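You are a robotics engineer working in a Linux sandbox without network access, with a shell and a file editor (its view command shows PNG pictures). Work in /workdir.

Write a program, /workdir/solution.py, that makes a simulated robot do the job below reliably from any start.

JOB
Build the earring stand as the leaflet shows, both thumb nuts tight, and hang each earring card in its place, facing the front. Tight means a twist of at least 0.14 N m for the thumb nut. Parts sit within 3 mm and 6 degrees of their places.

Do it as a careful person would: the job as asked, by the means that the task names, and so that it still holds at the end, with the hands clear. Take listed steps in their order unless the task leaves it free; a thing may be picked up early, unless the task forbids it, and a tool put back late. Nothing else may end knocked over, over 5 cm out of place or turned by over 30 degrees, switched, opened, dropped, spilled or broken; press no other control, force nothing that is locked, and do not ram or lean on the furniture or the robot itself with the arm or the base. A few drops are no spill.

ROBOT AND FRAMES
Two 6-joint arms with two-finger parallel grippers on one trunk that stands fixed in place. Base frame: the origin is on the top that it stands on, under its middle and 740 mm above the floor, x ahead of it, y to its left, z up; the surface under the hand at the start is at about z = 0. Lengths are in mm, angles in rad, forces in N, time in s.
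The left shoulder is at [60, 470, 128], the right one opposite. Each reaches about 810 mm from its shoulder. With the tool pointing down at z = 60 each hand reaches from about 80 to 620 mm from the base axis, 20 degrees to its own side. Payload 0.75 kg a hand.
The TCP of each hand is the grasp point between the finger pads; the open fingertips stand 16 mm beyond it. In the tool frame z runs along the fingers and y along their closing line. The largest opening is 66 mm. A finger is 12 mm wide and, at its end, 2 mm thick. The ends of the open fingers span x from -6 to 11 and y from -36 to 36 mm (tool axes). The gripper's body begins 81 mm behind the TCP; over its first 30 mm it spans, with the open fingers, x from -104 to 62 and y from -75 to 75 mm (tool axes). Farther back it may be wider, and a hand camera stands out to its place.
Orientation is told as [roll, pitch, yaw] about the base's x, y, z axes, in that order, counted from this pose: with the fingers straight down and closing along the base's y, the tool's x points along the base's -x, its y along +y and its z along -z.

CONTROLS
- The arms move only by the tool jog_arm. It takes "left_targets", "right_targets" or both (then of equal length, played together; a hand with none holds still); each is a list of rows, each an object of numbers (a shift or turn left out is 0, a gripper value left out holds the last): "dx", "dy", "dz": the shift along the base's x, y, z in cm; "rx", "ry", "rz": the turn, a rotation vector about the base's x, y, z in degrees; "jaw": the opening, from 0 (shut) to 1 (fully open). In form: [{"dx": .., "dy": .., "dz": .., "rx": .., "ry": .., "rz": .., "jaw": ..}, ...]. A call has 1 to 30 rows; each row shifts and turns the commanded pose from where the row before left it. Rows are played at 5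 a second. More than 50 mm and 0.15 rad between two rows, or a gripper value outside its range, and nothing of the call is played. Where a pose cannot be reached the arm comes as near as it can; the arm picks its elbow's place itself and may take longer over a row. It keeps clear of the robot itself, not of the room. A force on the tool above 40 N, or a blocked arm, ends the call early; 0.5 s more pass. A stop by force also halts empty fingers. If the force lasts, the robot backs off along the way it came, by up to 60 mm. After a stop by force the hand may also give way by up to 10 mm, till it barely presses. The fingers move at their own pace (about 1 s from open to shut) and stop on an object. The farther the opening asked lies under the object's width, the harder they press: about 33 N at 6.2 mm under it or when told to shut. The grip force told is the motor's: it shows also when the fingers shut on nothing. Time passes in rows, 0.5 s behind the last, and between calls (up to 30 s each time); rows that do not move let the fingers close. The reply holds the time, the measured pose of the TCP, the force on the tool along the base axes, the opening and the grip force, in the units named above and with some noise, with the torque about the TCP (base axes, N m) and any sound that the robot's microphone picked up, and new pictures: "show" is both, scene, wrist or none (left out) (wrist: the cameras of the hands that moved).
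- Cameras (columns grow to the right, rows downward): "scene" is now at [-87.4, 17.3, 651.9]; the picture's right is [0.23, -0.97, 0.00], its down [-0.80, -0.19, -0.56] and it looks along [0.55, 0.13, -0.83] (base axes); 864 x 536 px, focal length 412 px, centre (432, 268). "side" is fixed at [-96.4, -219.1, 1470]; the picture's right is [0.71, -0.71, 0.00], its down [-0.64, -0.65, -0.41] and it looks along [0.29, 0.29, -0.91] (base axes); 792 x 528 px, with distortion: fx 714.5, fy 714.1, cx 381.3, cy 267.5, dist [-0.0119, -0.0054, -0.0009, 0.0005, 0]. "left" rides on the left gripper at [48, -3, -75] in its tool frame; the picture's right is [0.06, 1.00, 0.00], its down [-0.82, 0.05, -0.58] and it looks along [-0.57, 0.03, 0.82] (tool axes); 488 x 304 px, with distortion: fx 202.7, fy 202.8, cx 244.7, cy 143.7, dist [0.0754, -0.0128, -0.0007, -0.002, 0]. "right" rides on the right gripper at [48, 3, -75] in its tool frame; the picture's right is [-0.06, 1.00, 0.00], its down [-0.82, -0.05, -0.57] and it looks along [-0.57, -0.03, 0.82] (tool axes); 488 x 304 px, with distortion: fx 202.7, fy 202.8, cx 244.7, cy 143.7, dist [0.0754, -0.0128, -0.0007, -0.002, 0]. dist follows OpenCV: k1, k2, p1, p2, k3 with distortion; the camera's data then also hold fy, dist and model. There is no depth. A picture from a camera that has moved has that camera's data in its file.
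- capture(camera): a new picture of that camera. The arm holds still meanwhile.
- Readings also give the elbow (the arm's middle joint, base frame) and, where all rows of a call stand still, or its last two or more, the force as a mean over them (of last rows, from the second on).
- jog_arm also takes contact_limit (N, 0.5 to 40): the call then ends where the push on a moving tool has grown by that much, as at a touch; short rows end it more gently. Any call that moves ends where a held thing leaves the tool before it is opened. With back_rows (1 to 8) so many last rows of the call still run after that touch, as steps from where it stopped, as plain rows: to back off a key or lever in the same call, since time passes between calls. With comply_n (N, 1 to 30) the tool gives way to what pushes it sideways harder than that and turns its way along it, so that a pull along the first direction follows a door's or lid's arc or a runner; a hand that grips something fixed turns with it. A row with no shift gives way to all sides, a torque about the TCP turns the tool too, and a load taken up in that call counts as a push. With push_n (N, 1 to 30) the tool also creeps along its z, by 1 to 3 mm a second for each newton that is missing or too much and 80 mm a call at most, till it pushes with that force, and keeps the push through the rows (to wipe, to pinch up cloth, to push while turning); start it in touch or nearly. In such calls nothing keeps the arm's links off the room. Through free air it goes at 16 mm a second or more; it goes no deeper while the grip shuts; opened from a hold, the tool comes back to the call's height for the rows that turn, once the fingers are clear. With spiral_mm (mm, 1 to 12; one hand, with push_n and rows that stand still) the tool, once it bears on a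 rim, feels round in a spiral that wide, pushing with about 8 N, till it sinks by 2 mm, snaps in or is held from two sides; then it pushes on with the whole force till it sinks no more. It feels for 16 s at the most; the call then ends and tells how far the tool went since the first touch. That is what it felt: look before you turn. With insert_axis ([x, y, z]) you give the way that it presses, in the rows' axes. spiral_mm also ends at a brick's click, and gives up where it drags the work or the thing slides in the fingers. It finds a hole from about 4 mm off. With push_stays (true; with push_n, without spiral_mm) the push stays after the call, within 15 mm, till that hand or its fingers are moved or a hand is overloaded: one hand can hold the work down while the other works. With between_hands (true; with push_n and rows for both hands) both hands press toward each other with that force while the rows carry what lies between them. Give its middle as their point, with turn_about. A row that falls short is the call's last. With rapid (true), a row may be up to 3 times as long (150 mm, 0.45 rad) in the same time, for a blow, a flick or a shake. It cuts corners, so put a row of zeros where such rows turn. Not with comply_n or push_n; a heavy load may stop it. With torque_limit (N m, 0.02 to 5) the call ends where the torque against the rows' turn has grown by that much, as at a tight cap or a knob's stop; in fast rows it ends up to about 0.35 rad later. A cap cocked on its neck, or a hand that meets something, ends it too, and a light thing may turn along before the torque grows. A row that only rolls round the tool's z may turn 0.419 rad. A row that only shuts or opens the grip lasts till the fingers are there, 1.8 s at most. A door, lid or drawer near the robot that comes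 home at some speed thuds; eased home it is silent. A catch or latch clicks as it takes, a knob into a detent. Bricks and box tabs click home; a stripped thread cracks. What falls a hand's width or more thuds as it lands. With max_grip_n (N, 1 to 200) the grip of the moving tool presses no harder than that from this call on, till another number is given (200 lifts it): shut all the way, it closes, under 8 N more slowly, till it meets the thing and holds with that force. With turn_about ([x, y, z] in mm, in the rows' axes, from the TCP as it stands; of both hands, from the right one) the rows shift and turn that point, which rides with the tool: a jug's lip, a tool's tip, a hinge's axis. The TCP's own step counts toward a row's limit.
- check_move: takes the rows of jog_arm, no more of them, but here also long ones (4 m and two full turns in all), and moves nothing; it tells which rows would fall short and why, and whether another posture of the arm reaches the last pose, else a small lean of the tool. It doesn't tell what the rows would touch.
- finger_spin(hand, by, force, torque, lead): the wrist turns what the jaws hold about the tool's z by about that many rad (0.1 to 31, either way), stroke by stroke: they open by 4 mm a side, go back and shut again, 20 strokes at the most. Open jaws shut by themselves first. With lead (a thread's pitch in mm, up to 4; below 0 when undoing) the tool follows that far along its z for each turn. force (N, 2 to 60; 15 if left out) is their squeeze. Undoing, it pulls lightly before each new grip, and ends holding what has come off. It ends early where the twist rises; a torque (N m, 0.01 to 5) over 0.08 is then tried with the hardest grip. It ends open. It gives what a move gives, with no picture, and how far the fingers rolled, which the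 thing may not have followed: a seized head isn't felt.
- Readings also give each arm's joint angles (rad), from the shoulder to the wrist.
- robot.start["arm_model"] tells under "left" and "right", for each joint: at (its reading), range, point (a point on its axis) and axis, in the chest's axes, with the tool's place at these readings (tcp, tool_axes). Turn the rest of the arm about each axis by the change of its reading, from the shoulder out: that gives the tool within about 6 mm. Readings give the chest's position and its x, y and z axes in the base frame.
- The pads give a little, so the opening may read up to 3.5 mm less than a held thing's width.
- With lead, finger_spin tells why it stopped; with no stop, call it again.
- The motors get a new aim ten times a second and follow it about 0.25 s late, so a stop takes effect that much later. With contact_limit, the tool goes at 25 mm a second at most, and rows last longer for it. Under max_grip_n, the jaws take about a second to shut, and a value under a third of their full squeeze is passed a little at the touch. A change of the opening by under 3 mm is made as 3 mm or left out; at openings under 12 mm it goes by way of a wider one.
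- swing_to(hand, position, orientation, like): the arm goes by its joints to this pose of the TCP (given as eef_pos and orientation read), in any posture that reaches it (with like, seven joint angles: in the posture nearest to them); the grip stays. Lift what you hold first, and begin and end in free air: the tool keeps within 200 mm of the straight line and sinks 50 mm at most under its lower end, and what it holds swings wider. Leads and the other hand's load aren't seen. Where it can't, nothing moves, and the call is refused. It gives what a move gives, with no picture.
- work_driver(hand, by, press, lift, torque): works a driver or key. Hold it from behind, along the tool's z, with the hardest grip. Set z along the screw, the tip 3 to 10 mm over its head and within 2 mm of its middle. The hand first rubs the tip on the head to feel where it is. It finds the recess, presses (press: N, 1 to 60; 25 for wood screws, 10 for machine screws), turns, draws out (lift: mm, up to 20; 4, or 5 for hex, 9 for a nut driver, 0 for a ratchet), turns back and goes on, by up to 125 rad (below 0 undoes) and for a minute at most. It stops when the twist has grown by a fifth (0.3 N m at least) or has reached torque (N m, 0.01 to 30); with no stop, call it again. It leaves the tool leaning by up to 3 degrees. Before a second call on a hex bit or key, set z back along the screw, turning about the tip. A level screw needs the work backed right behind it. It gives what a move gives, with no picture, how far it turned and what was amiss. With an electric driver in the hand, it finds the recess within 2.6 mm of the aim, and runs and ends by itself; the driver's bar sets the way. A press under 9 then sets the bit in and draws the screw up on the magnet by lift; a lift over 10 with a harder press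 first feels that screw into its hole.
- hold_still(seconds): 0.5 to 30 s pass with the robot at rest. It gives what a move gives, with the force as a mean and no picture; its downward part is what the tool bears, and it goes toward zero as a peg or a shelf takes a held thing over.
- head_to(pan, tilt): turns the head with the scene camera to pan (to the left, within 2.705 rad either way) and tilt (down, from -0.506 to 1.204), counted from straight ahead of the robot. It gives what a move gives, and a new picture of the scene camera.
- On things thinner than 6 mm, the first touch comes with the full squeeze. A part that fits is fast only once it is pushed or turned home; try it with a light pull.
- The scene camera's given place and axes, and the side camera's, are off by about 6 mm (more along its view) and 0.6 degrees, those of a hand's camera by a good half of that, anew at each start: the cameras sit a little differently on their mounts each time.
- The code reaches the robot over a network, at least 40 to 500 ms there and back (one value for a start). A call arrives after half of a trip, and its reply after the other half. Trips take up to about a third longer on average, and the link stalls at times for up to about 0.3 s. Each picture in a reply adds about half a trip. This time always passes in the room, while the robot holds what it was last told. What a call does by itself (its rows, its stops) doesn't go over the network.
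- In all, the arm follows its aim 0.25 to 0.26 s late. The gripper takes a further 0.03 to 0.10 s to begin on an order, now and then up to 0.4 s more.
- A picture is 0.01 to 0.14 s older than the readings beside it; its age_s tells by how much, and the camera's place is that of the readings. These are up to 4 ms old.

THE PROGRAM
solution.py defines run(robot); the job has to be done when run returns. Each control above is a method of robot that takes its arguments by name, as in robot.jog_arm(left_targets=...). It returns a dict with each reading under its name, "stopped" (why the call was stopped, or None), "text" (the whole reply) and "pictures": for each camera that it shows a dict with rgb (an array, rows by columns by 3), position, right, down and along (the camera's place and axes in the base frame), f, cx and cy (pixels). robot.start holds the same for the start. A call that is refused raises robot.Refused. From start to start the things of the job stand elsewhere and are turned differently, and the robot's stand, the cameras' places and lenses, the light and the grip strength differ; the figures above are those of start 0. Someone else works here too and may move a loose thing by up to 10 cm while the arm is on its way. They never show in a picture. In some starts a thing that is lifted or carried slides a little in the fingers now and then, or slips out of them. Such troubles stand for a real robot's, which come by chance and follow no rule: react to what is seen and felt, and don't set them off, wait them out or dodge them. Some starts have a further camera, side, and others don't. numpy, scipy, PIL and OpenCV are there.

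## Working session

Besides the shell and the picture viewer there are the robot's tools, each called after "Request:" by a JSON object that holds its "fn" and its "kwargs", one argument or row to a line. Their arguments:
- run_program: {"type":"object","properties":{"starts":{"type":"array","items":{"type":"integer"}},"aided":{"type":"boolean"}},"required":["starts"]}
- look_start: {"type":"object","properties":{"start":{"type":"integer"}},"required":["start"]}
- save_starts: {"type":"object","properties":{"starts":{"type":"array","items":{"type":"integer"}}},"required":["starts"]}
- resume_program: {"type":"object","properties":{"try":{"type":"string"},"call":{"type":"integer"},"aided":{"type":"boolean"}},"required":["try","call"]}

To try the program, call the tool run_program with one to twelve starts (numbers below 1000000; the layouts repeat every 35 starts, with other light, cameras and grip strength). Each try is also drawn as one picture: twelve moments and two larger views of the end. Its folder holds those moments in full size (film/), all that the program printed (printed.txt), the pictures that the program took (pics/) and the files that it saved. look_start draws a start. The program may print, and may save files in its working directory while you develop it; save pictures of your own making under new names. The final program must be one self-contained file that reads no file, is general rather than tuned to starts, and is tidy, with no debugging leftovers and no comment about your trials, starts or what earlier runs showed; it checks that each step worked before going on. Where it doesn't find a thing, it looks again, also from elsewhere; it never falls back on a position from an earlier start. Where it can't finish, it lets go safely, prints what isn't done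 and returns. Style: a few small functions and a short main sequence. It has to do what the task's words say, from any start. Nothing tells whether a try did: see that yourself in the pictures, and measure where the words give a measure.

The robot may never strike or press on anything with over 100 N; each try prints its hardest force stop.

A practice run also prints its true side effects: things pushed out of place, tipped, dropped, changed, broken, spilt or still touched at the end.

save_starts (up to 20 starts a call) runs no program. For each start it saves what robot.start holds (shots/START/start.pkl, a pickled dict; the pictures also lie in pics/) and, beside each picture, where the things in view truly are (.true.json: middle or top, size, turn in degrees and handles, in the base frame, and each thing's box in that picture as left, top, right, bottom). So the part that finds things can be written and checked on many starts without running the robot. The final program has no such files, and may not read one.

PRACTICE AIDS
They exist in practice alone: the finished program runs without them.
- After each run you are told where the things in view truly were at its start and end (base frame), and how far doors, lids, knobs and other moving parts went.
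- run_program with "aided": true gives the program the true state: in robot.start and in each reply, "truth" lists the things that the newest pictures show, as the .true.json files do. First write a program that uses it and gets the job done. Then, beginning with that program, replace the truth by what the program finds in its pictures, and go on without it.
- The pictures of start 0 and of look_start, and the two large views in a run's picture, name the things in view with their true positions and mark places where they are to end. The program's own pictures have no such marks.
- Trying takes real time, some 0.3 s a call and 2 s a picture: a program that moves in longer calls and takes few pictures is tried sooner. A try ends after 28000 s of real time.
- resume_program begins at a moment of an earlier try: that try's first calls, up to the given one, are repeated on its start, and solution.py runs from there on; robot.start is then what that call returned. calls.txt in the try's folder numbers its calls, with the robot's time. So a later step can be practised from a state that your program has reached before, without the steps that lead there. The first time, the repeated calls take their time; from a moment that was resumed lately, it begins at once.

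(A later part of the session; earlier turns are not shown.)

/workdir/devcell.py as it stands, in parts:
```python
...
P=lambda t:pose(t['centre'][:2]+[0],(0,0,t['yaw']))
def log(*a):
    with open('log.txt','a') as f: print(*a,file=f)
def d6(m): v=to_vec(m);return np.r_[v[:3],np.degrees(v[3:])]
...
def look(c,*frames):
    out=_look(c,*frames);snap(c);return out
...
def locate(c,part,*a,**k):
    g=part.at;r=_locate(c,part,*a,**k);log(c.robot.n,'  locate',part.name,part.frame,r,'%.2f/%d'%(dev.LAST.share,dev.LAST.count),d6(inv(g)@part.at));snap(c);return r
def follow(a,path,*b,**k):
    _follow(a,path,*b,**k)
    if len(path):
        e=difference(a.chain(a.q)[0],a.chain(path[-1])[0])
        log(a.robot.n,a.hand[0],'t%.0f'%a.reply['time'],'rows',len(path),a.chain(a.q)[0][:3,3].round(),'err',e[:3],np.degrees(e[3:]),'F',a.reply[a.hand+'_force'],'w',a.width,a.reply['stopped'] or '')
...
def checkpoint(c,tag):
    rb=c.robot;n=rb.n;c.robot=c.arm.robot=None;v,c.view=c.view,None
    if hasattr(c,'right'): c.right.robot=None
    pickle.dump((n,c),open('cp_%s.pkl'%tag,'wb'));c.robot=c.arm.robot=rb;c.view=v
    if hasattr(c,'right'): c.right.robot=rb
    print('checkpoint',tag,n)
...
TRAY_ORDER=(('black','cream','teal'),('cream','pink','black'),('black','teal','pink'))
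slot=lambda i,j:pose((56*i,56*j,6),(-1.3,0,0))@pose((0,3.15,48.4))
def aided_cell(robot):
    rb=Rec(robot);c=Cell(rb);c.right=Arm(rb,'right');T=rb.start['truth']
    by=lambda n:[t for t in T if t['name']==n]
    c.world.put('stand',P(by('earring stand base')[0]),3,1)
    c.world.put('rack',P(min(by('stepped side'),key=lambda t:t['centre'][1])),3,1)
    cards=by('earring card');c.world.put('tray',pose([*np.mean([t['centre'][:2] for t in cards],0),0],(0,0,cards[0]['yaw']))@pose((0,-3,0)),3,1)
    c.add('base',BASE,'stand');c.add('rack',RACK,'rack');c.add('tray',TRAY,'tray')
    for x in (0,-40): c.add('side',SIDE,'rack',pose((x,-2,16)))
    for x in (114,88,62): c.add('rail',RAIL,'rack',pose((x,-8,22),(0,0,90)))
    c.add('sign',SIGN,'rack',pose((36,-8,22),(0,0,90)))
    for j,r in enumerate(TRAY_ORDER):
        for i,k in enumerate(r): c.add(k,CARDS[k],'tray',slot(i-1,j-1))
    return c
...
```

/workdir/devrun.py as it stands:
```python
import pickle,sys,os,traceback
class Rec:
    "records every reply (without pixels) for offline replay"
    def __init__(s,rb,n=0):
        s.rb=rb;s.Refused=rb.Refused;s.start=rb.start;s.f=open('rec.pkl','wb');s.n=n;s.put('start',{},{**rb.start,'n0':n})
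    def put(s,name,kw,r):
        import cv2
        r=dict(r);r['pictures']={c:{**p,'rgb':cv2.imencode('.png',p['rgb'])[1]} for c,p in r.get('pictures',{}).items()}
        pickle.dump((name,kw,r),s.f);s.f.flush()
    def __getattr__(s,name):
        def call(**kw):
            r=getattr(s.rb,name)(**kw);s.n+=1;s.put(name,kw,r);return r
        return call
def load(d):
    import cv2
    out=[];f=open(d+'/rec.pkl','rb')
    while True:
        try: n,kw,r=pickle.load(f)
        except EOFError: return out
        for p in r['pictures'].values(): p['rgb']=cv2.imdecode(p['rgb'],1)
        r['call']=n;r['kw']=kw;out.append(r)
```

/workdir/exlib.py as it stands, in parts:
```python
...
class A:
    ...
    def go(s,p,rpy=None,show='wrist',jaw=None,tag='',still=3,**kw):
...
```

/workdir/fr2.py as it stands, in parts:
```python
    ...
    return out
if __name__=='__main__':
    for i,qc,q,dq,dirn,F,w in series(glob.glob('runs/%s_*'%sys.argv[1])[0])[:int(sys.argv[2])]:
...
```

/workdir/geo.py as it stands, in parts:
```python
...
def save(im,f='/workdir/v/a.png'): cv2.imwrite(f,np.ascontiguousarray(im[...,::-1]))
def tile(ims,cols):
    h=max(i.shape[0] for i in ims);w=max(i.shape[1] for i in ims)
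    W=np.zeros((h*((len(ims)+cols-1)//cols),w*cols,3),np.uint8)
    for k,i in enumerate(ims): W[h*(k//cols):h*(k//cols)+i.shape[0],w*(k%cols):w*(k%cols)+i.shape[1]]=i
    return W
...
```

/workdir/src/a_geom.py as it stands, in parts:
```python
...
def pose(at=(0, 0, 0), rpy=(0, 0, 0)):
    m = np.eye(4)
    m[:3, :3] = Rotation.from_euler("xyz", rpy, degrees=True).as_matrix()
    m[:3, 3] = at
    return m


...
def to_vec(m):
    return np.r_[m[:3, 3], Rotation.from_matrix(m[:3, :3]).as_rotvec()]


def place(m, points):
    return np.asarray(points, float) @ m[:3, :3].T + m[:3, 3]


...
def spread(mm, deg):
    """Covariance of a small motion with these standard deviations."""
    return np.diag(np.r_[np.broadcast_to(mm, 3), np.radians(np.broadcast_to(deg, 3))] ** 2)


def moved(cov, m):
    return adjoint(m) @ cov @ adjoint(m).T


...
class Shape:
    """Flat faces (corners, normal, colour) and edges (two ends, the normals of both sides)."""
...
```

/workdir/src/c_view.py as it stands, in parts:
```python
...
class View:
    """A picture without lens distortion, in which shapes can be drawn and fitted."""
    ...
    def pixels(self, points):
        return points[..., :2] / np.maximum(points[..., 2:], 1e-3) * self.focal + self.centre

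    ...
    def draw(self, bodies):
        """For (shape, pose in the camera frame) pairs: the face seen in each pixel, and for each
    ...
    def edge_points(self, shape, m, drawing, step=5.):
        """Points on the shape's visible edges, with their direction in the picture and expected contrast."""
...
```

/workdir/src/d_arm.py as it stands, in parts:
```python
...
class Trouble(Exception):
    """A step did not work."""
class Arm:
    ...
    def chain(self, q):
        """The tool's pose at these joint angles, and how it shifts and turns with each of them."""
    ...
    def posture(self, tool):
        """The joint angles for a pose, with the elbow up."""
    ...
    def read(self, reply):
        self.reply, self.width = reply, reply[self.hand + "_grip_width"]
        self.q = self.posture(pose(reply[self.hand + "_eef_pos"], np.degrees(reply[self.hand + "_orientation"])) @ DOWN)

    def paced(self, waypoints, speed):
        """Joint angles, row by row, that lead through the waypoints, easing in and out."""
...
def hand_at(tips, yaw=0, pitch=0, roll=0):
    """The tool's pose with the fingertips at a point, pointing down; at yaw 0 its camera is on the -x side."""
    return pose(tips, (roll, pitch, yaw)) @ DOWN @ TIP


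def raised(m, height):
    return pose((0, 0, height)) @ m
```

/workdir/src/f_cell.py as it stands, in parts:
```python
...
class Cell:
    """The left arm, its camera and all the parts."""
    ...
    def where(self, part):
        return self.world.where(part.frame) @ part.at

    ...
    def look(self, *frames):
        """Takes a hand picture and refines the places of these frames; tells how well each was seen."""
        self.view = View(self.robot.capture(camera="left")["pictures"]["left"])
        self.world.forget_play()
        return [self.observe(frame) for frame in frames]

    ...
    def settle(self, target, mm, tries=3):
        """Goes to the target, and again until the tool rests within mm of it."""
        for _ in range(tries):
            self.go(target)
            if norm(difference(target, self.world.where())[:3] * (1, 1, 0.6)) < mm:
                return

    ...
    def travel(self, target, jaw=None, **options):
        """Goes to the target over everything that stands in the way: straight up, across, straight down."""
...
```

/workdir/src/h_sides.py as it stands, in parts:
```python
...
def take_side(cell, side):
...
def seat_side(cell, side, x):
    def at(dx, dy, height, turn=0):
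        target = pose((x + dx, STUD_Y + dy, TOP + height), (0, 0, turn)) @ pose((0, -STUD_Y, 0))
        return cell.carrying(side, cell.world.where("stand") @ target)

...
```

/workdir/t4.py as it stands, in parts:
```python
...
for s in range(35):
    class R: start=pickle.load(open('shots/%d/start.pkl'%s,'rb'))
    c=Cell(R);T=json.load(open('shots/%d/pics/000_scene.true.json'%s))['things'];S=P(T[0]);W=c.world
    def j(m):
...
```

```bash
cd /workdir && cat > src/c_wsearch.py <<'E'
def edge_maps(view, others):
    """How strongly the picture brightens near each pixel, for 16 directions; and the same for either sense."""
    level = cv2.GaussianBlur(np.log(view.light), (0, 0), 0.7)
    gx, gy = (cv2.Sobel(level, cv2.CV_32F, *order) / 4 for order in ((1, 0), (0, 1)))
    k = (gx ** 2 + gy ** 2).argmax(2)[..., None]
    gx, gy = (np.take_along_axis(g, k, 2)[..., 0] for g in (gx, gy))
    size = np.hypot(gx, gy) + 1e-6
    strength = size ** 2 / (size ** 2 + 0.12 ** 2) * view.valid * (view.draw(others)[0] == 0)
    maps = []
    for angle in np.arange(16) * np.pi / 8:
        facing = np.clip((gx * np.cos(angle) + gy * np.sin(angle)) / size, 0, 1) ** 8
        near = cv2.blur(cv2.dilate((strength * facing).astype(np.float32), np.ones((3, 3))), (3, 3))
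        maps.append(np.pad(near - 0.8 * cv2.blur(near, (21, 21)), 1))
    maps = np.array(maps)
    return np.concatenate([maps, np.maximum(maps[:8], maps[8:])])


def candidates(view, maps, shape, centre, reach, turns):
    """Poses of a shape that stands within reach of the centre, by how well its edges match; the best first."""
    to_view = inv(view.pose)
    step = 2.4 * place(to_view, centre[:3, 3])[2] / view.focal[0]
    shifts = np.stack(np.meshgrid(*[np.arange(-reach, reach + 1, step)] * 2, [0]), -1).reshape(-1, 3)
    in_view, found = (shifts @ to_view[:3, :3].T).astype(np.float32), []
    for turn in turns:
        m = to_view @ pose(centre[:3, 3], (0, 0, turn)) @ pose(-centre[:3, 3]) @ centre
        points, normal, contrast = view.edge_points(shape, m, view.draw([(shape, m)]), 2.)
        if len(points) < 8:
            continue
        some = np.linspace(0, len(points) - 1, min(len(points), 130)).astype(int)
        rise = contrast[some].mean(1)
        kind = np.rint(np.arctan2(*(normal[some] * np.where(rise < 0, -1, 1)[:, None]).T[::-1]) * 8 / np.pi).astype(int)
        kind = np.where(abs(rise) > 0.45, kind % 16, 16 + kind % 8)
        for fine in (-8, -4, 0, 4, 8) if len(turns) > 1 else (0,):
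            m = pose(centre[:3, 3], (0, 0, turn + fine)) @ pose(-centre[:3, 3]) @ centre
            uv = view.pixels(place(to_view @ m, points[some]).astype(np.float32) + in_view[:, None])
            u, v = np.moveaxis(np.clip(uv + 1.5, 0, view.size + 1).astype(int), -1, 0)
            score = maps[kind, v, u].mean(1)
            found += [(score[k], pose(shifts[k]) @ m) for k in np.argsort(-score)[:40]]
    best = []
    for _, m in sorted(found, key=lambda item: -item[0]):
        if all(norm(to_vec(inv(other) @ m) / (15, 15, 15, 1, 1, 0.3)) > 1 for other in best):
            best.append(m)
            if len(best) == 8:
                break
    return best


def likeness(view, shape, m, others):
    """How well the colours of a shape at this pose, and of the table round it, go with the picture's (-1 to 1)."""
    face, body, _, colours = view.draw([(shape, m), *others])
    own = (body[face] == 0).astype(np.uint8)
    area = (cv2.dilate(own, np.ones((7, 7))) > 0) & (body[face] <= 0) & view.valid
    if area.sum() < 20:
        return 0.
    expected, seen = colours[face[area]], np.log(view.light[area])
    expected, seen = expected - expected.mean(0), seen - seen.mean(0)
    return (expected * seen).sum() / max(norm(expected) * norm(seen), 1e-6)


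E
cat > t6.py <<'E'
from devcell import *
import json
FULLRACK=RACK+SIGN.at(pose((36,-8,22),(0,0,90)))
for x in (62,88,114): FULLRACK+=RAIL.at(pose((x,-8,22),(0,0,90)))
for x in (-40,0): FULLRACK+=SIDE.at(pose((x,-2,16)))
FULLTRAY=TRAY
for j,r in enumerate(TRAY_ORDER):
    for i,k in enumerate(r): FULLTRAY=FULLTRAY+CARDS[k].at(slot(i-1,j-1))
if __name__=='__main__':
  for s in range(int(sys.argv[1]),35,2):
    st=pickle.load(open('shots/%d/start.pkl'%s,'rb'));T=json.load(open('shots/%d/pics/000_scene.true.json'%s))['things'];by=lambda n:[t for t in T if t['name']==n]
    v=View(st['pictures']['scene']);t0=time.time();maps=edge_maps(v,[]);out=''
    cards=by('earring card')
    for name,sh,c,reach,true in (('base',BASE,(320,200),190,P(T[0])),('rack',FULLRACK,(350,470),150,P(min(by('stepped side'),key=lambda t:t['centre'][1]))),('tray',FULLTRAY,(400,0),150,pose([*np.mean([t['centre'][:2] for t in cards],0),0],(0,0,cards[0]['yaw']))@pose((0,-3,0)))):
        if name=='tray' and st['right_eef_pos'][1]>-100: continue
        R=[]
        for m in candidates(v,maps,sh,pose((*c,0)),reach,np.arange(0,360,20))[:5]:
            f=Fit(v,sh,inv(v.pose)@m,moved(spread(5,.6),inv(m)@v.pose)+spread((3,3,.1),(.1,.1,2)));e=d6(inv(true)@v.pose@f.pose)
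            R.append((f.share,likeness(v,sh,f.pose,[]),norm(e[:2])<30 and abs(e[5])<4))
        out+=' %s '%name+' '.join('%s%2d/%2d'%('*' if ok else '',100*a,100*b) for a,b,ok in R[:3])+' |'
    print(s,'%.1f'%(time.time()-t0),out,flush=True)
E
(python3 t6.py 0 > /tmp/a.txt & python3 t6.py 1 > /tmp/b.txt; wait); sort -n /tmp/a.txt /tmp/b.txt
```

```text
0 13.5  base *92/65 78/54 *94/65 | rack *74/48 47/38 *75/49 | tray *78/67 71/28 53/ 5 |
1 10.9  base *92/72 80/60 63/49 | rack *74/53 *74/52 *76/51 | tray *77/68 65/28 50/20 |
2 14.6  base *93/67 76/51 55/24 | rack *77/60 *79/60 47/26 | tray *78/68 71/31 46/22 |
3 7.9  base *89/68 78/59 58/42 | rack *72/51 *73/51 *73/51 |
4 10.0  base *94/69 79/58 63/40 | rack *77/52 *78/53 *78/52 |
5 7.8  base *92/75 74/58 50/32 | rack *69/61 *66/61 *70/61 |
6 10.2  base *90/72 74/56 60/29 | rack *70/62 41/37 *72/62 | tray *75/66 67/36 47/31 |
7 7.0  base *90/73 76/65 47/34 | rack *73/57 *70/54 *71/56 |
8 8.1  base *97/77 78/61 *95/77 | rack *74/51 *74/51 *75/52 |
9 9.4  base *93/65 78/55 78/55 | rack *74/47 46/40 42/25 |
10 7.3  base *94/74 75/62 *94/74 | rack *74/54 *74/55 48/23 |
11 8.7  base *96/74 77/59 51/27 | rack *76/50 50/35 *49/18 |
12 11.2  base *94/75 80/63 81/62 | rack *75/64 *72/64 48/38 | tray *74/71 65/25 48/17 |
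13 10.1  base *89/68 74/54 73/55 | rack *74/49 *72/48 *74/48 | tray *72/67 66/23 48/11 |
14 8.9  base *92/71 76/61 58/28 | rack *72/60 *72/62 *47/29 | tray *78/67 70/34 52/10 |
15 10.9  base *93/64 81/52 55/33 | rack *77/56 *80/56 51/38 | tray *79/67 67/27 51/17 |
16 6.7  base *92/76 72/62 *92/77 | rack *70/61 38/36 *68/60 |
17 11.9  base *93/68 80/58 62/42 | rack *77/56 *77/56 *77/56 | tray *78/69 71/31 49/22 |
18 9.9  base *84/66 72/56 55/30 | rack *72/66 37/26 *72/65 |
19 7.1  base *93/70 77/59 63/26 | rack *72/46 *72/46 *69/46 |
20 7.2  base *90/75 75/65 76/65 | rack *69/46 *69/48 43/32 |
21 9.5  base *96/72 78/60 53/21 | rack *73/56 *75/56 47/ 9 | tray *80/66 72/33 52/15 |
22 14.3  base *95/71 81/58 55/35 | rack *77/52 *75/53 *76/54 | tray *75/70 65/27 49/17 |
23 9.9  base *90/73 77/63 42/13 | rack *68/60 *69/60 *69/59 | tray *73/70 60/25 47/-1 |
24 15.8  base *97/73 81/59 60/40 | rack *80/61 *78/61 *77/61 | tray *79/68 69/27 51/18 |
25 10.4  base *95/73 79/66 80/64 | rack *71/60 *42/33 *71/60 | tray *73/71 65/30 46/20 |
26 9.0  base *93/64 79/54 80/55 | rack *78/51 *77/51 46/19 |
27 15.9  base *92/70 76/48 50/24 | rack *71/46 *71/47 *71/46 | tray *79/69 70/36 51/25 |
28 6.6  base *92/66 79/58 60/35 | rack *72/53 51/39 *73/52 |
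29 10.1  base *93/70 75/56 50/26 | rack *74/57 *50/26 *75/57 | tray *75/68 67/31 44/20 |
30 11.7  base *90/74 58/53 58/50 | rack *73/60 *73/59 45/41 | tray *77/71 65/34 50/23 |
31 13.9  base *92/69 77/57 78/55 | rack *79/59 52/36 *51/26 | tray *77/68 69/30 50/23 |
32 7.0  base *96/69 82/61 59/35 | rack *76/59 51/41 *77/59 |
33 9.7  base *94/72 81/64 58/40 | rack *69/59 *69/61 38/25 | tray *73/68 66/32 47/20 |
34 7.2  base *91/59 78/47 56/27 | rack *71/46 *71/47 41/30 |
```

```bash
cd /workdir && cat > t7.py <<'E'
from t6 import *
ims=[]
for s in range(35):
    st=pickle.load(open('shots/%d/start.pkl'%s,'rb'));T=json.load(open('shots/%d/pics/000_scene.true.json'%s))['things'];by=lambda n:[t for t in T if t['name']==n]
    v=View(st['pictures']['scene']);cards=by('earring card');iv=inv(v.pose)
    f=Fit(v,BASE,iv@P(T[0]),moved(spread(5,.6),inv(P(T[0]))@v.pose));v.pose=P(T[0])@inv(f.pose);iv=inv(v.pose)
    oth=[(BASE,iv@P(T[0])),(FULLRACK,iv@P(min(by('stepped side'),key=lambda t:t['centre'][1]))),(FULLTRAY,iv@pose([*np.mean([t['centre'][:2] for t in cards],0),0],(0,0,cards[0]['yaw']))@pose((0,-3,0)))]
    maps=edge_maps(v,oth);R=[]
    for m in candidates(v,maps,NUT,pose((270,60,0)),180,[0]):
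        f=Fit(v,NUT,iv@m,spread((3,3,.5),.1),oth);R.append((f.share,likeness(v,NUT,f.pose,oth),v.pose@f.pose,f.count))
    row=[]
    for a,b,m,n in R[:4]:
        u=v.pixels(place(iv@m,(0,0,8))).astype(int);im=cv2.resize(cv2.getRectSubPix(v.rgb,(26,26),tuple(map(float,u))),None,fx=4,fy=4,interpolation=cv2.INTER_CUBIC)
        cv2.putText(im,'%d %d/%d/%d'%(s,a*100,b*100,n),(1,12),0,.42,(255,0,0),1);cv2.putText(im,'%d %d'%tuple(m[:2,3]),(1,100),0,.42,(0,0,255),1);row.append(im)
    ims.append(np.pad(tile(row,4),((0,4),(0,10),(0,0))))
save(tile(ims,4))
E
python3 t7.py
```

```text
(no output)
```

View /workdir/v/a.png

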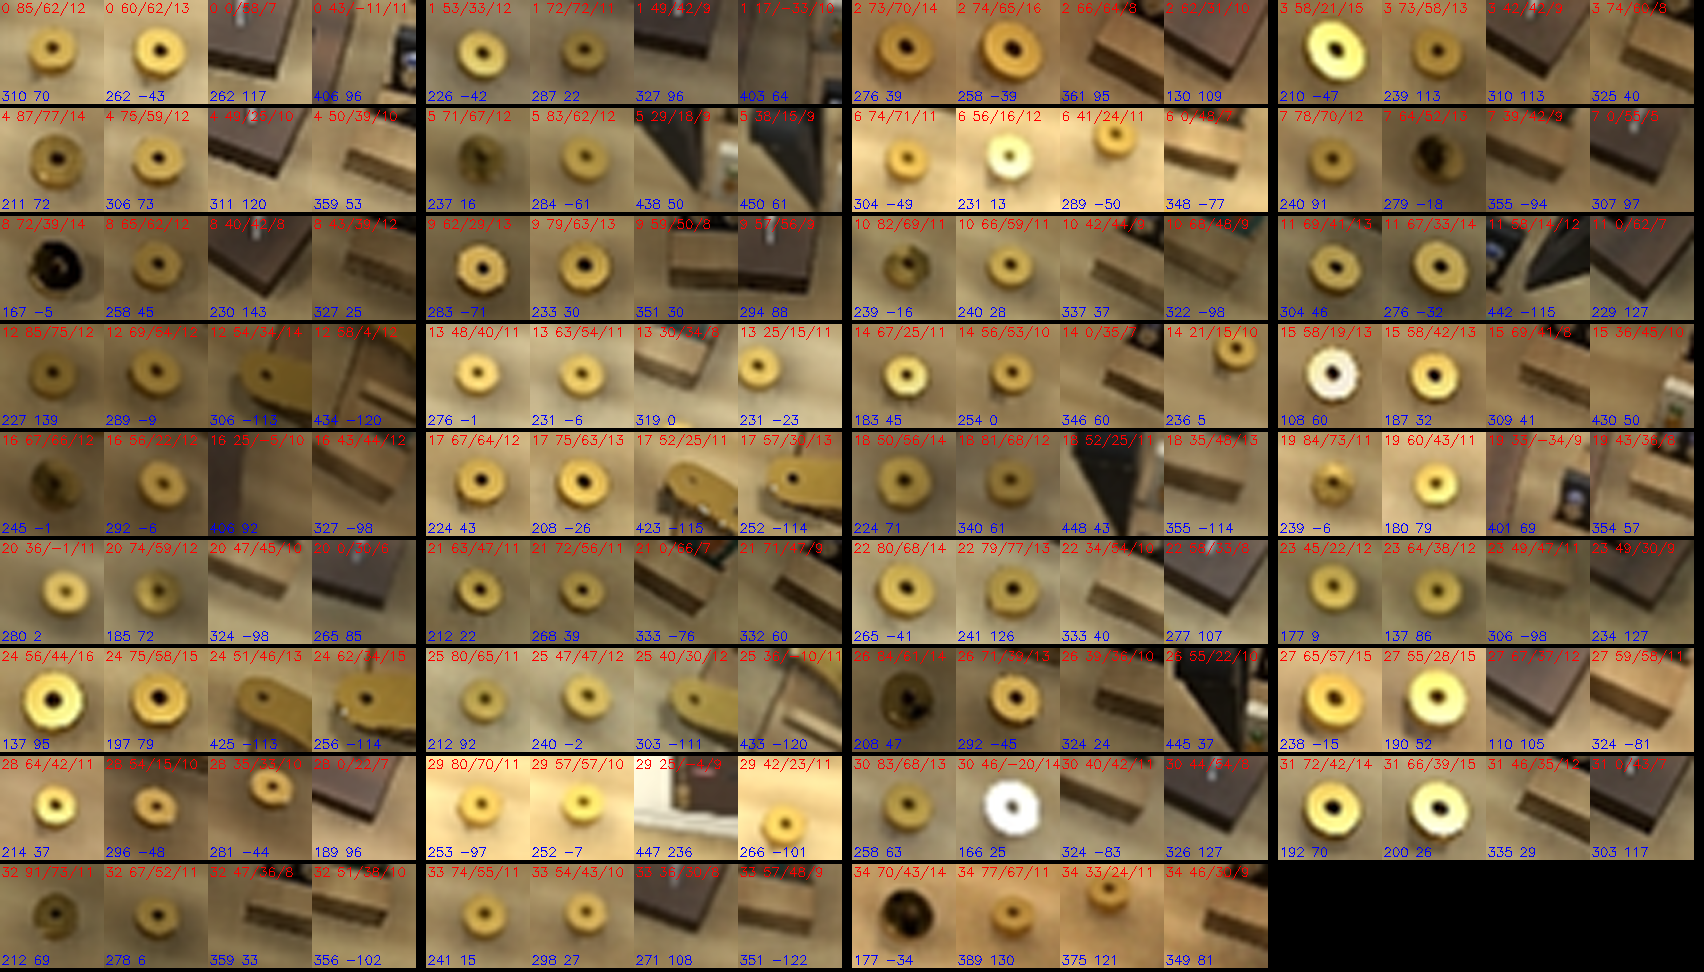

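```bash
cd /workdir
cat >> src/c_wsearch.py <<'E'
def find(view, shape, centre, reach, others, least):
    """The pose of a shape that stands on the table within reach of the centre, or None."""
    best = None
    for m in candidates(view, edge_maps(view, others), shape, pose((*centre, 0)), reach, range(0, 360, 20))[:3]:
        cov = moved(spread(5, 0.6), inv(m) @ view.pose) + spread((3, 3, 0.1), (0.1, 0.1, 2))
        fit = Fit(view, shape, inv(view.pose) @ m, cov, others)
        score = fit.share + likeness(view, shape, fit.pose, others)
        if score > least:
            least, best = score, view.pose @ fit.pose
    return best


E
cat > src/g_survey.py <<'E'
# ---------------------------------------------------------------- finding things

TRAY_ROWS = [("black", "cream", "teal"), ("cream", "pink", "black"), ("black", "teal", "pink")]
WORK_MIDDLE, WORK_REACH = np.array([310, 220]), 330


def tray_slot(column, row):
    return pose((56 * (column - 1), 56 * (row - 1), 6), (-1.3, 0, 0)) @ pose((0, 3.15, 48.4))


def list_parts(cell):
    cell.add("base", BASE, "stand")
    cell.add("rack", RACK, "rack")
    cell.add("tray", TRAY, "tray")
    for x in (0, -40):
        cell.add("side", SIDE, "rack", pose((x, -2, 16)))
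    for x in (114, 88, 62):
        cell.add("rail", RAIL, "rack", pose((x, -8, 22), (0, 0, 90)))
    cell.add("sign", SIGN, "rack", pose((36, -8, 22), (0, 0, 90)))
    for row, colours in enumerate(TRAY_ROWS):
        for column, colour in enumerate(colours):
            cell.add(colour, CARDS[colour], "tray", tray_slot(column, row))


def clear_view(arm, position):
    """Takes a hand up and out of the head camera's way."""
    here = arm.chain(arm.q)[0]
    above = pose((*here[:2, 3], max(here[2, 3], 230))) @ DOWN
    arm.follow(arm.paced([arm.posture(above), arm.posture(pose(position) @ DOWN)], 38), jaw=66)


def head_view(cell, pan=0.35):
    reply = cell.robot.head_to(pan=pan, tilt=0.98)
    cell.arm.read(reply)
    return View(reply["pictures"]["scene"])


def shape_of(cell, frame):
    return sum((part.shape.at(part.at) for part in cell.parts if part.frame == frame), Shape())


def seen_from(cell, view, but=None):
    return [(p.shape, inv(view.pose) @ cell.where(p)) for p in cell.parts if p.frame != but]


def find_nuts(cell, view, centre, reach):
    maps = edge_maps(view, seen_from(cell, view))
    return candidates(view, maps, NUT, pose((*centre, 0)), reach, [0])


def looking_at(point, distance, azimuth, elevation):
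    """The tool's pose from which the hand camera has a point in the free part of its picture."""
    ray = pose(rpy=(0, elevation, azimuth))[:3, 0]
    tool = pose(rpy=(0, elevation - 75, azimuth)) @ DOWN
    return pose(point - ray * distance - tool[:3, :3] @ CAMERA[:3, 3]) @ tool


def survey(cell):
    list_parts(cell)
    clear_view(Arm(cell.robot, "right"), (330, -450, 240))
    clear_view(cell.arm, (200, 640, 270))
    view = head_view(cell)
    for frame, centre in (("stand", (320, 200)), ("rack", (350, 470)), ("tray", (400, 0))):
        m = find(view, shape_of(cell, frame), centre, 190, [], 1.0)
        if m is None:
            raise Trouble(f"the {frame} is not to be seen")
        cell.world.put(frame, m, 8, 1.5)
    for m in find_nuts(cell, view, (270, 60), 180)[:2]:
        cell.add("nut", NUT, "table", m)
    middle = cell.world.where("stand")[:3, 3]
    for azimuth, jaw, frames in ((0, 66, ("tool", "stand", "rack", "tray")), (50, 35, ("tool", "stand", "rack")),
                                 (-70, 66, ("stand", "tray"))):
        cell.travel(looking_at(middle, 250, azimuth, 72), jaw=jaw)
        cell.look(*frames)


E
cat > solution.py <<'E'
import sys; sys.path.insert(0,'/workdir')
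from devcell import *
def run(robot):
    c=Cell(Rec(robot));W=c.world;arm=c.arm
    survey(c)
    for side,X in zip([p for p in c.parts if p.name=='side'],(85,-85)):
        take_side(c,side);seat_side(c,side,X)
    checkpoint(c,'sides')
    nut=min([p for p in c.parts if p.name=='nut'],key=lambda p:p.at[1,3]);log(nut.at[:3,3])
    G=hand_at((-3,0,6),-60)
    c.travel(raised(c.where(nut)@G,50),jaw=50);c.look('tool','stand','tray');c.locate(nut,spread((8,8,1),.1))
    c.go(raised(c.where(nut)@G,18));c.look('tool');c.locate(nut,spread((2,2,1),.1))
    c.settle(c.where(nut)@G,1.2);c.look()
    for by in (1.5,-1.5,4):
        r=c.robot.finger_spin(hand='left',by=by,lead=0);log(r['text']);arm.read(r);log(np.degrees(arm.q));c.look()
E
```

```text
(no output)
```

Request:
{"fn": "run_program", "kwargs": {
  "starts": [0],
  "aided": true
}}

```text
start 0: the program ran to its end; ended at 124 s after 51 calls; force stops 0; side effects: none; picture: runs/016_start0/film.png
truly, at the start (base frame, mm): earring stand base middle [346.0, 212.0, 18.0], turned -90.0 degrees; stepped side middle [361.0, 518.0, 84.0], turned -87.0 degrees; stepped side middle [363.0, 478.0, 84.0], turned -87.0 degrees; card rail middle [360.0, 364.0, 32.0], turned 3.0 degrees; card rail middle [359.0, 390.0, 32.0], turned 3.0 degrees; card rail middle [358.0, 416.0, 32.0], turned 3.0 degrees; stall sign middle [357.0, 441.0, 45.0], turned 3.0 degrees; earring card middle [436.0, 3.0, 31.0], turned -93.0 degrees; earring card middle [383.0, 62.0, 31.0], turned -93.0 degrees; earring card middle [489.0, -56.0, 31.0], turned -93.0 degrees; earring card middle [378.0, -50.0, 31.0], turned -93.0 degrees; earring card middle [439.0, 59.0, 31.0], turned -93.0 degrees; earring card middle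 [492.0, 0.0, 31.0], turned -93.0 degrees; earring card middle [433.0, -53.0, 31.0], turned -93.0 degrees; earring card middle [380.0, 6.0, 31.0], turned -93.0 degrees; earring card middle [495.0, 56.0, 31.0], turned -93.0 degrees
truly, at the end (base frame, mm): earring stand base middle [346.0, 212.0, 18.0], turned -90.0 degrees; stepped side middle [349.0, 297.0, 84.0], turned -90.0 degrees; stepped side middle [348.0, 127.0, 84.0], turned -91.0 degrees; card rail middle [360.0, 364.0, 32.0], turned 3.0 degrees; card rail middle [359.0, 390.0, 32.0], turned 3.0 degrees; card rail middle [358.0, 416.0, 32.0], turned 3.0 degrees; stall sign middle [357.0, 441.0, 45.0], turned 3.0 degrees; earring card middle [436.0, 3.0, 31.0], turned -93.0 degrees; earring card middle [383.0, 62.0, 31.0], turned -93.0 degrees; earring card middle [489.0, -56.0, 31.0], turned -93.0 degrees; earring card middle [378.0, -50.0, 31.0], turned -93.0 degrees; earring card middle [439.0, 59.0, 31.0], turned -93.0 degrees; earring card middle [492.0, 0.0, 31.0], turned -93.0 degrees; earring card middle [433.0, -53.0, 31.0], turned -93.0 degrees; earring card middle [380.0, 6.0, 31.0], turned -93.0 degrees; earring card middle [495.0, 56.0, 31.0], turned -93.0 degrees
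checkpoint sides 39
```

```bash
cd /workdir && head -20 runs/016_start0/log.txt | cut -c1-150; sed -n '/^\[2/,$p' runs/016_start0/log.txt | cut -c1-250 | grep -vE '^(right_|chest|head|left_elb|left_joint|left_force)'
```

```text
1 r t2 rows 8 [ 330. -451.  243.] err [-0.2 -1.1  3. ] [-0.11 -0.29 -0.  ] F [2.4, -0.6, 1.1] w 65.9 
2 l t6 rows 13 [200. 640. 270.] err [-0.1 -0.4  0.3] [-0.92 -0.17  0.11] F [1.4, 1.0, 0.6] w 65.9 
4 l t26 rows 18 [323. 214. 161.] err [-2.71  0.77 -4.78] [ 1.6   0.53 -0.21] F [-1.0, 1.7, -1.1] w 65.9 
5   observe tool 0.89 [-0. -0.  0.] [ 0. -0. -0.]
5   observe stand 0.93 [14.24  2.7  -0.77] [ 2.22 -2.79  2.83]
5   observe rack 0.82 [ 0.84 -1.66 -0.12] [ 0.09 -0.06  0.72]
5   observe tray 0.85 [ 1.99 -4.16 -0.15] [ 0.46 -0.01  0.11]
6 l t30 rows 9 [329. 204. 167.] err [ 0.55 -0.12  0.06] [ 0.99 -0.51 -0.17] F [-1.3, 2.2, -0.7] w 35.1 
7   observe tool 0.91 [-0. -0. -0.] [-0. -0.  0.]
7   observe stand 0.90 [-0.32  1.29  0.67] [-0.    0.01  0.17]
7   observe rack 0.76 [0.01 0.04 0.12] [-0.21 -0.18  0.2 ]
8 l t35 rows 20 [339. 242. 165.] err [ 1.08 -0.21 -0.78] [0.41 2.31 0.82] F [2.1, -1.9, 0.4] w 65.9 
9   observe stand 0.94 [-0.08 -0.01  0.19] [-0.02  0.18 -0.16]
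9   observe tray 0.78 [ 0.92 -0.22  0.  ] [-0.05  0.26  0.02]
10 l t39 rows 9 [325. 479. 111.] err [-3.5  -0.1   4.08] [ 0.18  0.61 -0.74] F [-0.2, 0.2, 1.6] w 32.0 
11   observe tool 0.77 [-0.  0.  0.] [-0. -0.  0.]
11   observe rack 0.75 [-2.99  3.57  1.23] [-0.24 -0.24  0.16]
11   locate side rack True 0.68/158 [-0.14 -0.04  0.21  0.11  0.12  0.09]
12 l t41 rows 5 [324. 478.  75.] err [-1.52  1.06  1.02] [-0.16  0.38  0.13] F [-1.4, 0.3, -0.3] w 32.0 
13 grip (0,) 5.1 33.3
[265.76 -47.12   0.  ]
40 l t86 rows 15 [267. -36.  66.] err [ 2.41  0.94 -7.62] [0.05 0.6  0.43] F [-2.4, 4.3, 0.1] w 49.9 
41   observe tool 0.97 [0. 0. 0.] [-0. -0. -0.]
41   observe stand 0.00 [-0.  0. -0.] [0. 0. 0.]
41   observe tray 0.99 [ 0.14 -0.3  -0.08] [ 0.01  0.   -0.07]
41   locate nut table False 0.50/33 [0. 0. 0. 0. 0. 0.]
42 l t88 rows 4 [266. -36.  41.] err [ 1.17  0.72 -1.06] [0.24 0.25 0.17] F [-0.4, 0.0, 0.8] w 49.9 
43   observe tool 0.97 [ 0. -0.  0.] [-0. -0.  0.]
43   locate nut table True 0.56/41 [ 2.62  2.73  0.44 -0.01 -0.    0.  ]
44 l t89 rows 3 [267. -33.  25.] err [0.08 0.9  0.92] [ 0.21  0.21 -0.34] F [0.5, -1.1, 0.1] w 49.9 
time: 98.1
left_eef_pos: [268.7, -29.6, 21.6]
left_orientation: [-0.075, 0.017, -2.59]
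left_mean force: [-1.45, 3.47, 0.08]
left_torque: [-0.03, 0.01, 0.03]
left_grip_width: 32.8
left_finger_force: 0.0
fingers rolled: 1.501
strokes: 2
[ 67.44  48.25  53.77  -0.33  82.37 -80.91]
time: 105.5
left_eef_pos: [268.6, -30.5, 21.4]
left_orientation: [0.009, 0.073, -1.098]
left_mean force: [-0.65, 1.51, 0.11]
left_torque: [0.05, 0.01, 0.01]
left_grip_width: 33.9
left_finger_force: 0.2
fingers rolled: -1.501
strokes: 2
[67.43 48.31 53.68 -0.19 82.25  4.5 ]
time: 123.4
left_eef_pos: [268.9, -30.5, 23.2]
left_orientation: [-0.049, 0.059, -1.918]
left_mean force: [1.17, -2.37, 0.08]
left_torque: [0.05, 0.05, 0.02]
left_grip_width: 32.8
left_finger_force: 0.0
fingers rolled: 3.997
strokes: 3
[ 67.42  48.41  53.15  -0.24  82.85 -42.39]
```

```bash
cd /workdir && ls && ls runs && wc -l src/*.py
```

```text
__pycache__
basefits.pkl
batch.py
cal0.py
cal1.py
cal2.py
cal3.py
cal4.py
cal5.py
cal6.py
dev.py
devcell.py
devrun.py
exlib.py
exp.py
fr1.py
fr2.py
fr3.py
fr4.py
gather.py
geo.py
mont.py
obs0.pkl
ov.py
pics
rackfit.pkl
runs
shots
solution.py
src
start0
t1.py
t2.py
t3.py
t4.py
t5.py
t6.py
t7.py
v
zoom.py
003_start13
004_start0
005_start0
006_start0
007_start0
008_start0
009_start0
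010_start0
011_start0
012_start0
013_start0
014_start0
015_start0
016_start0
  107 src/a_geom.py
   81 src/b_parts.py
  185 src/c_view.py
   71 src/c_wsearch.py
  117 src/d_arm.py
   77 src/e_world.py
  136 src/f_cell.py
   76 src/g_survey.py
   51 src/h_sides.py
  901 total
```

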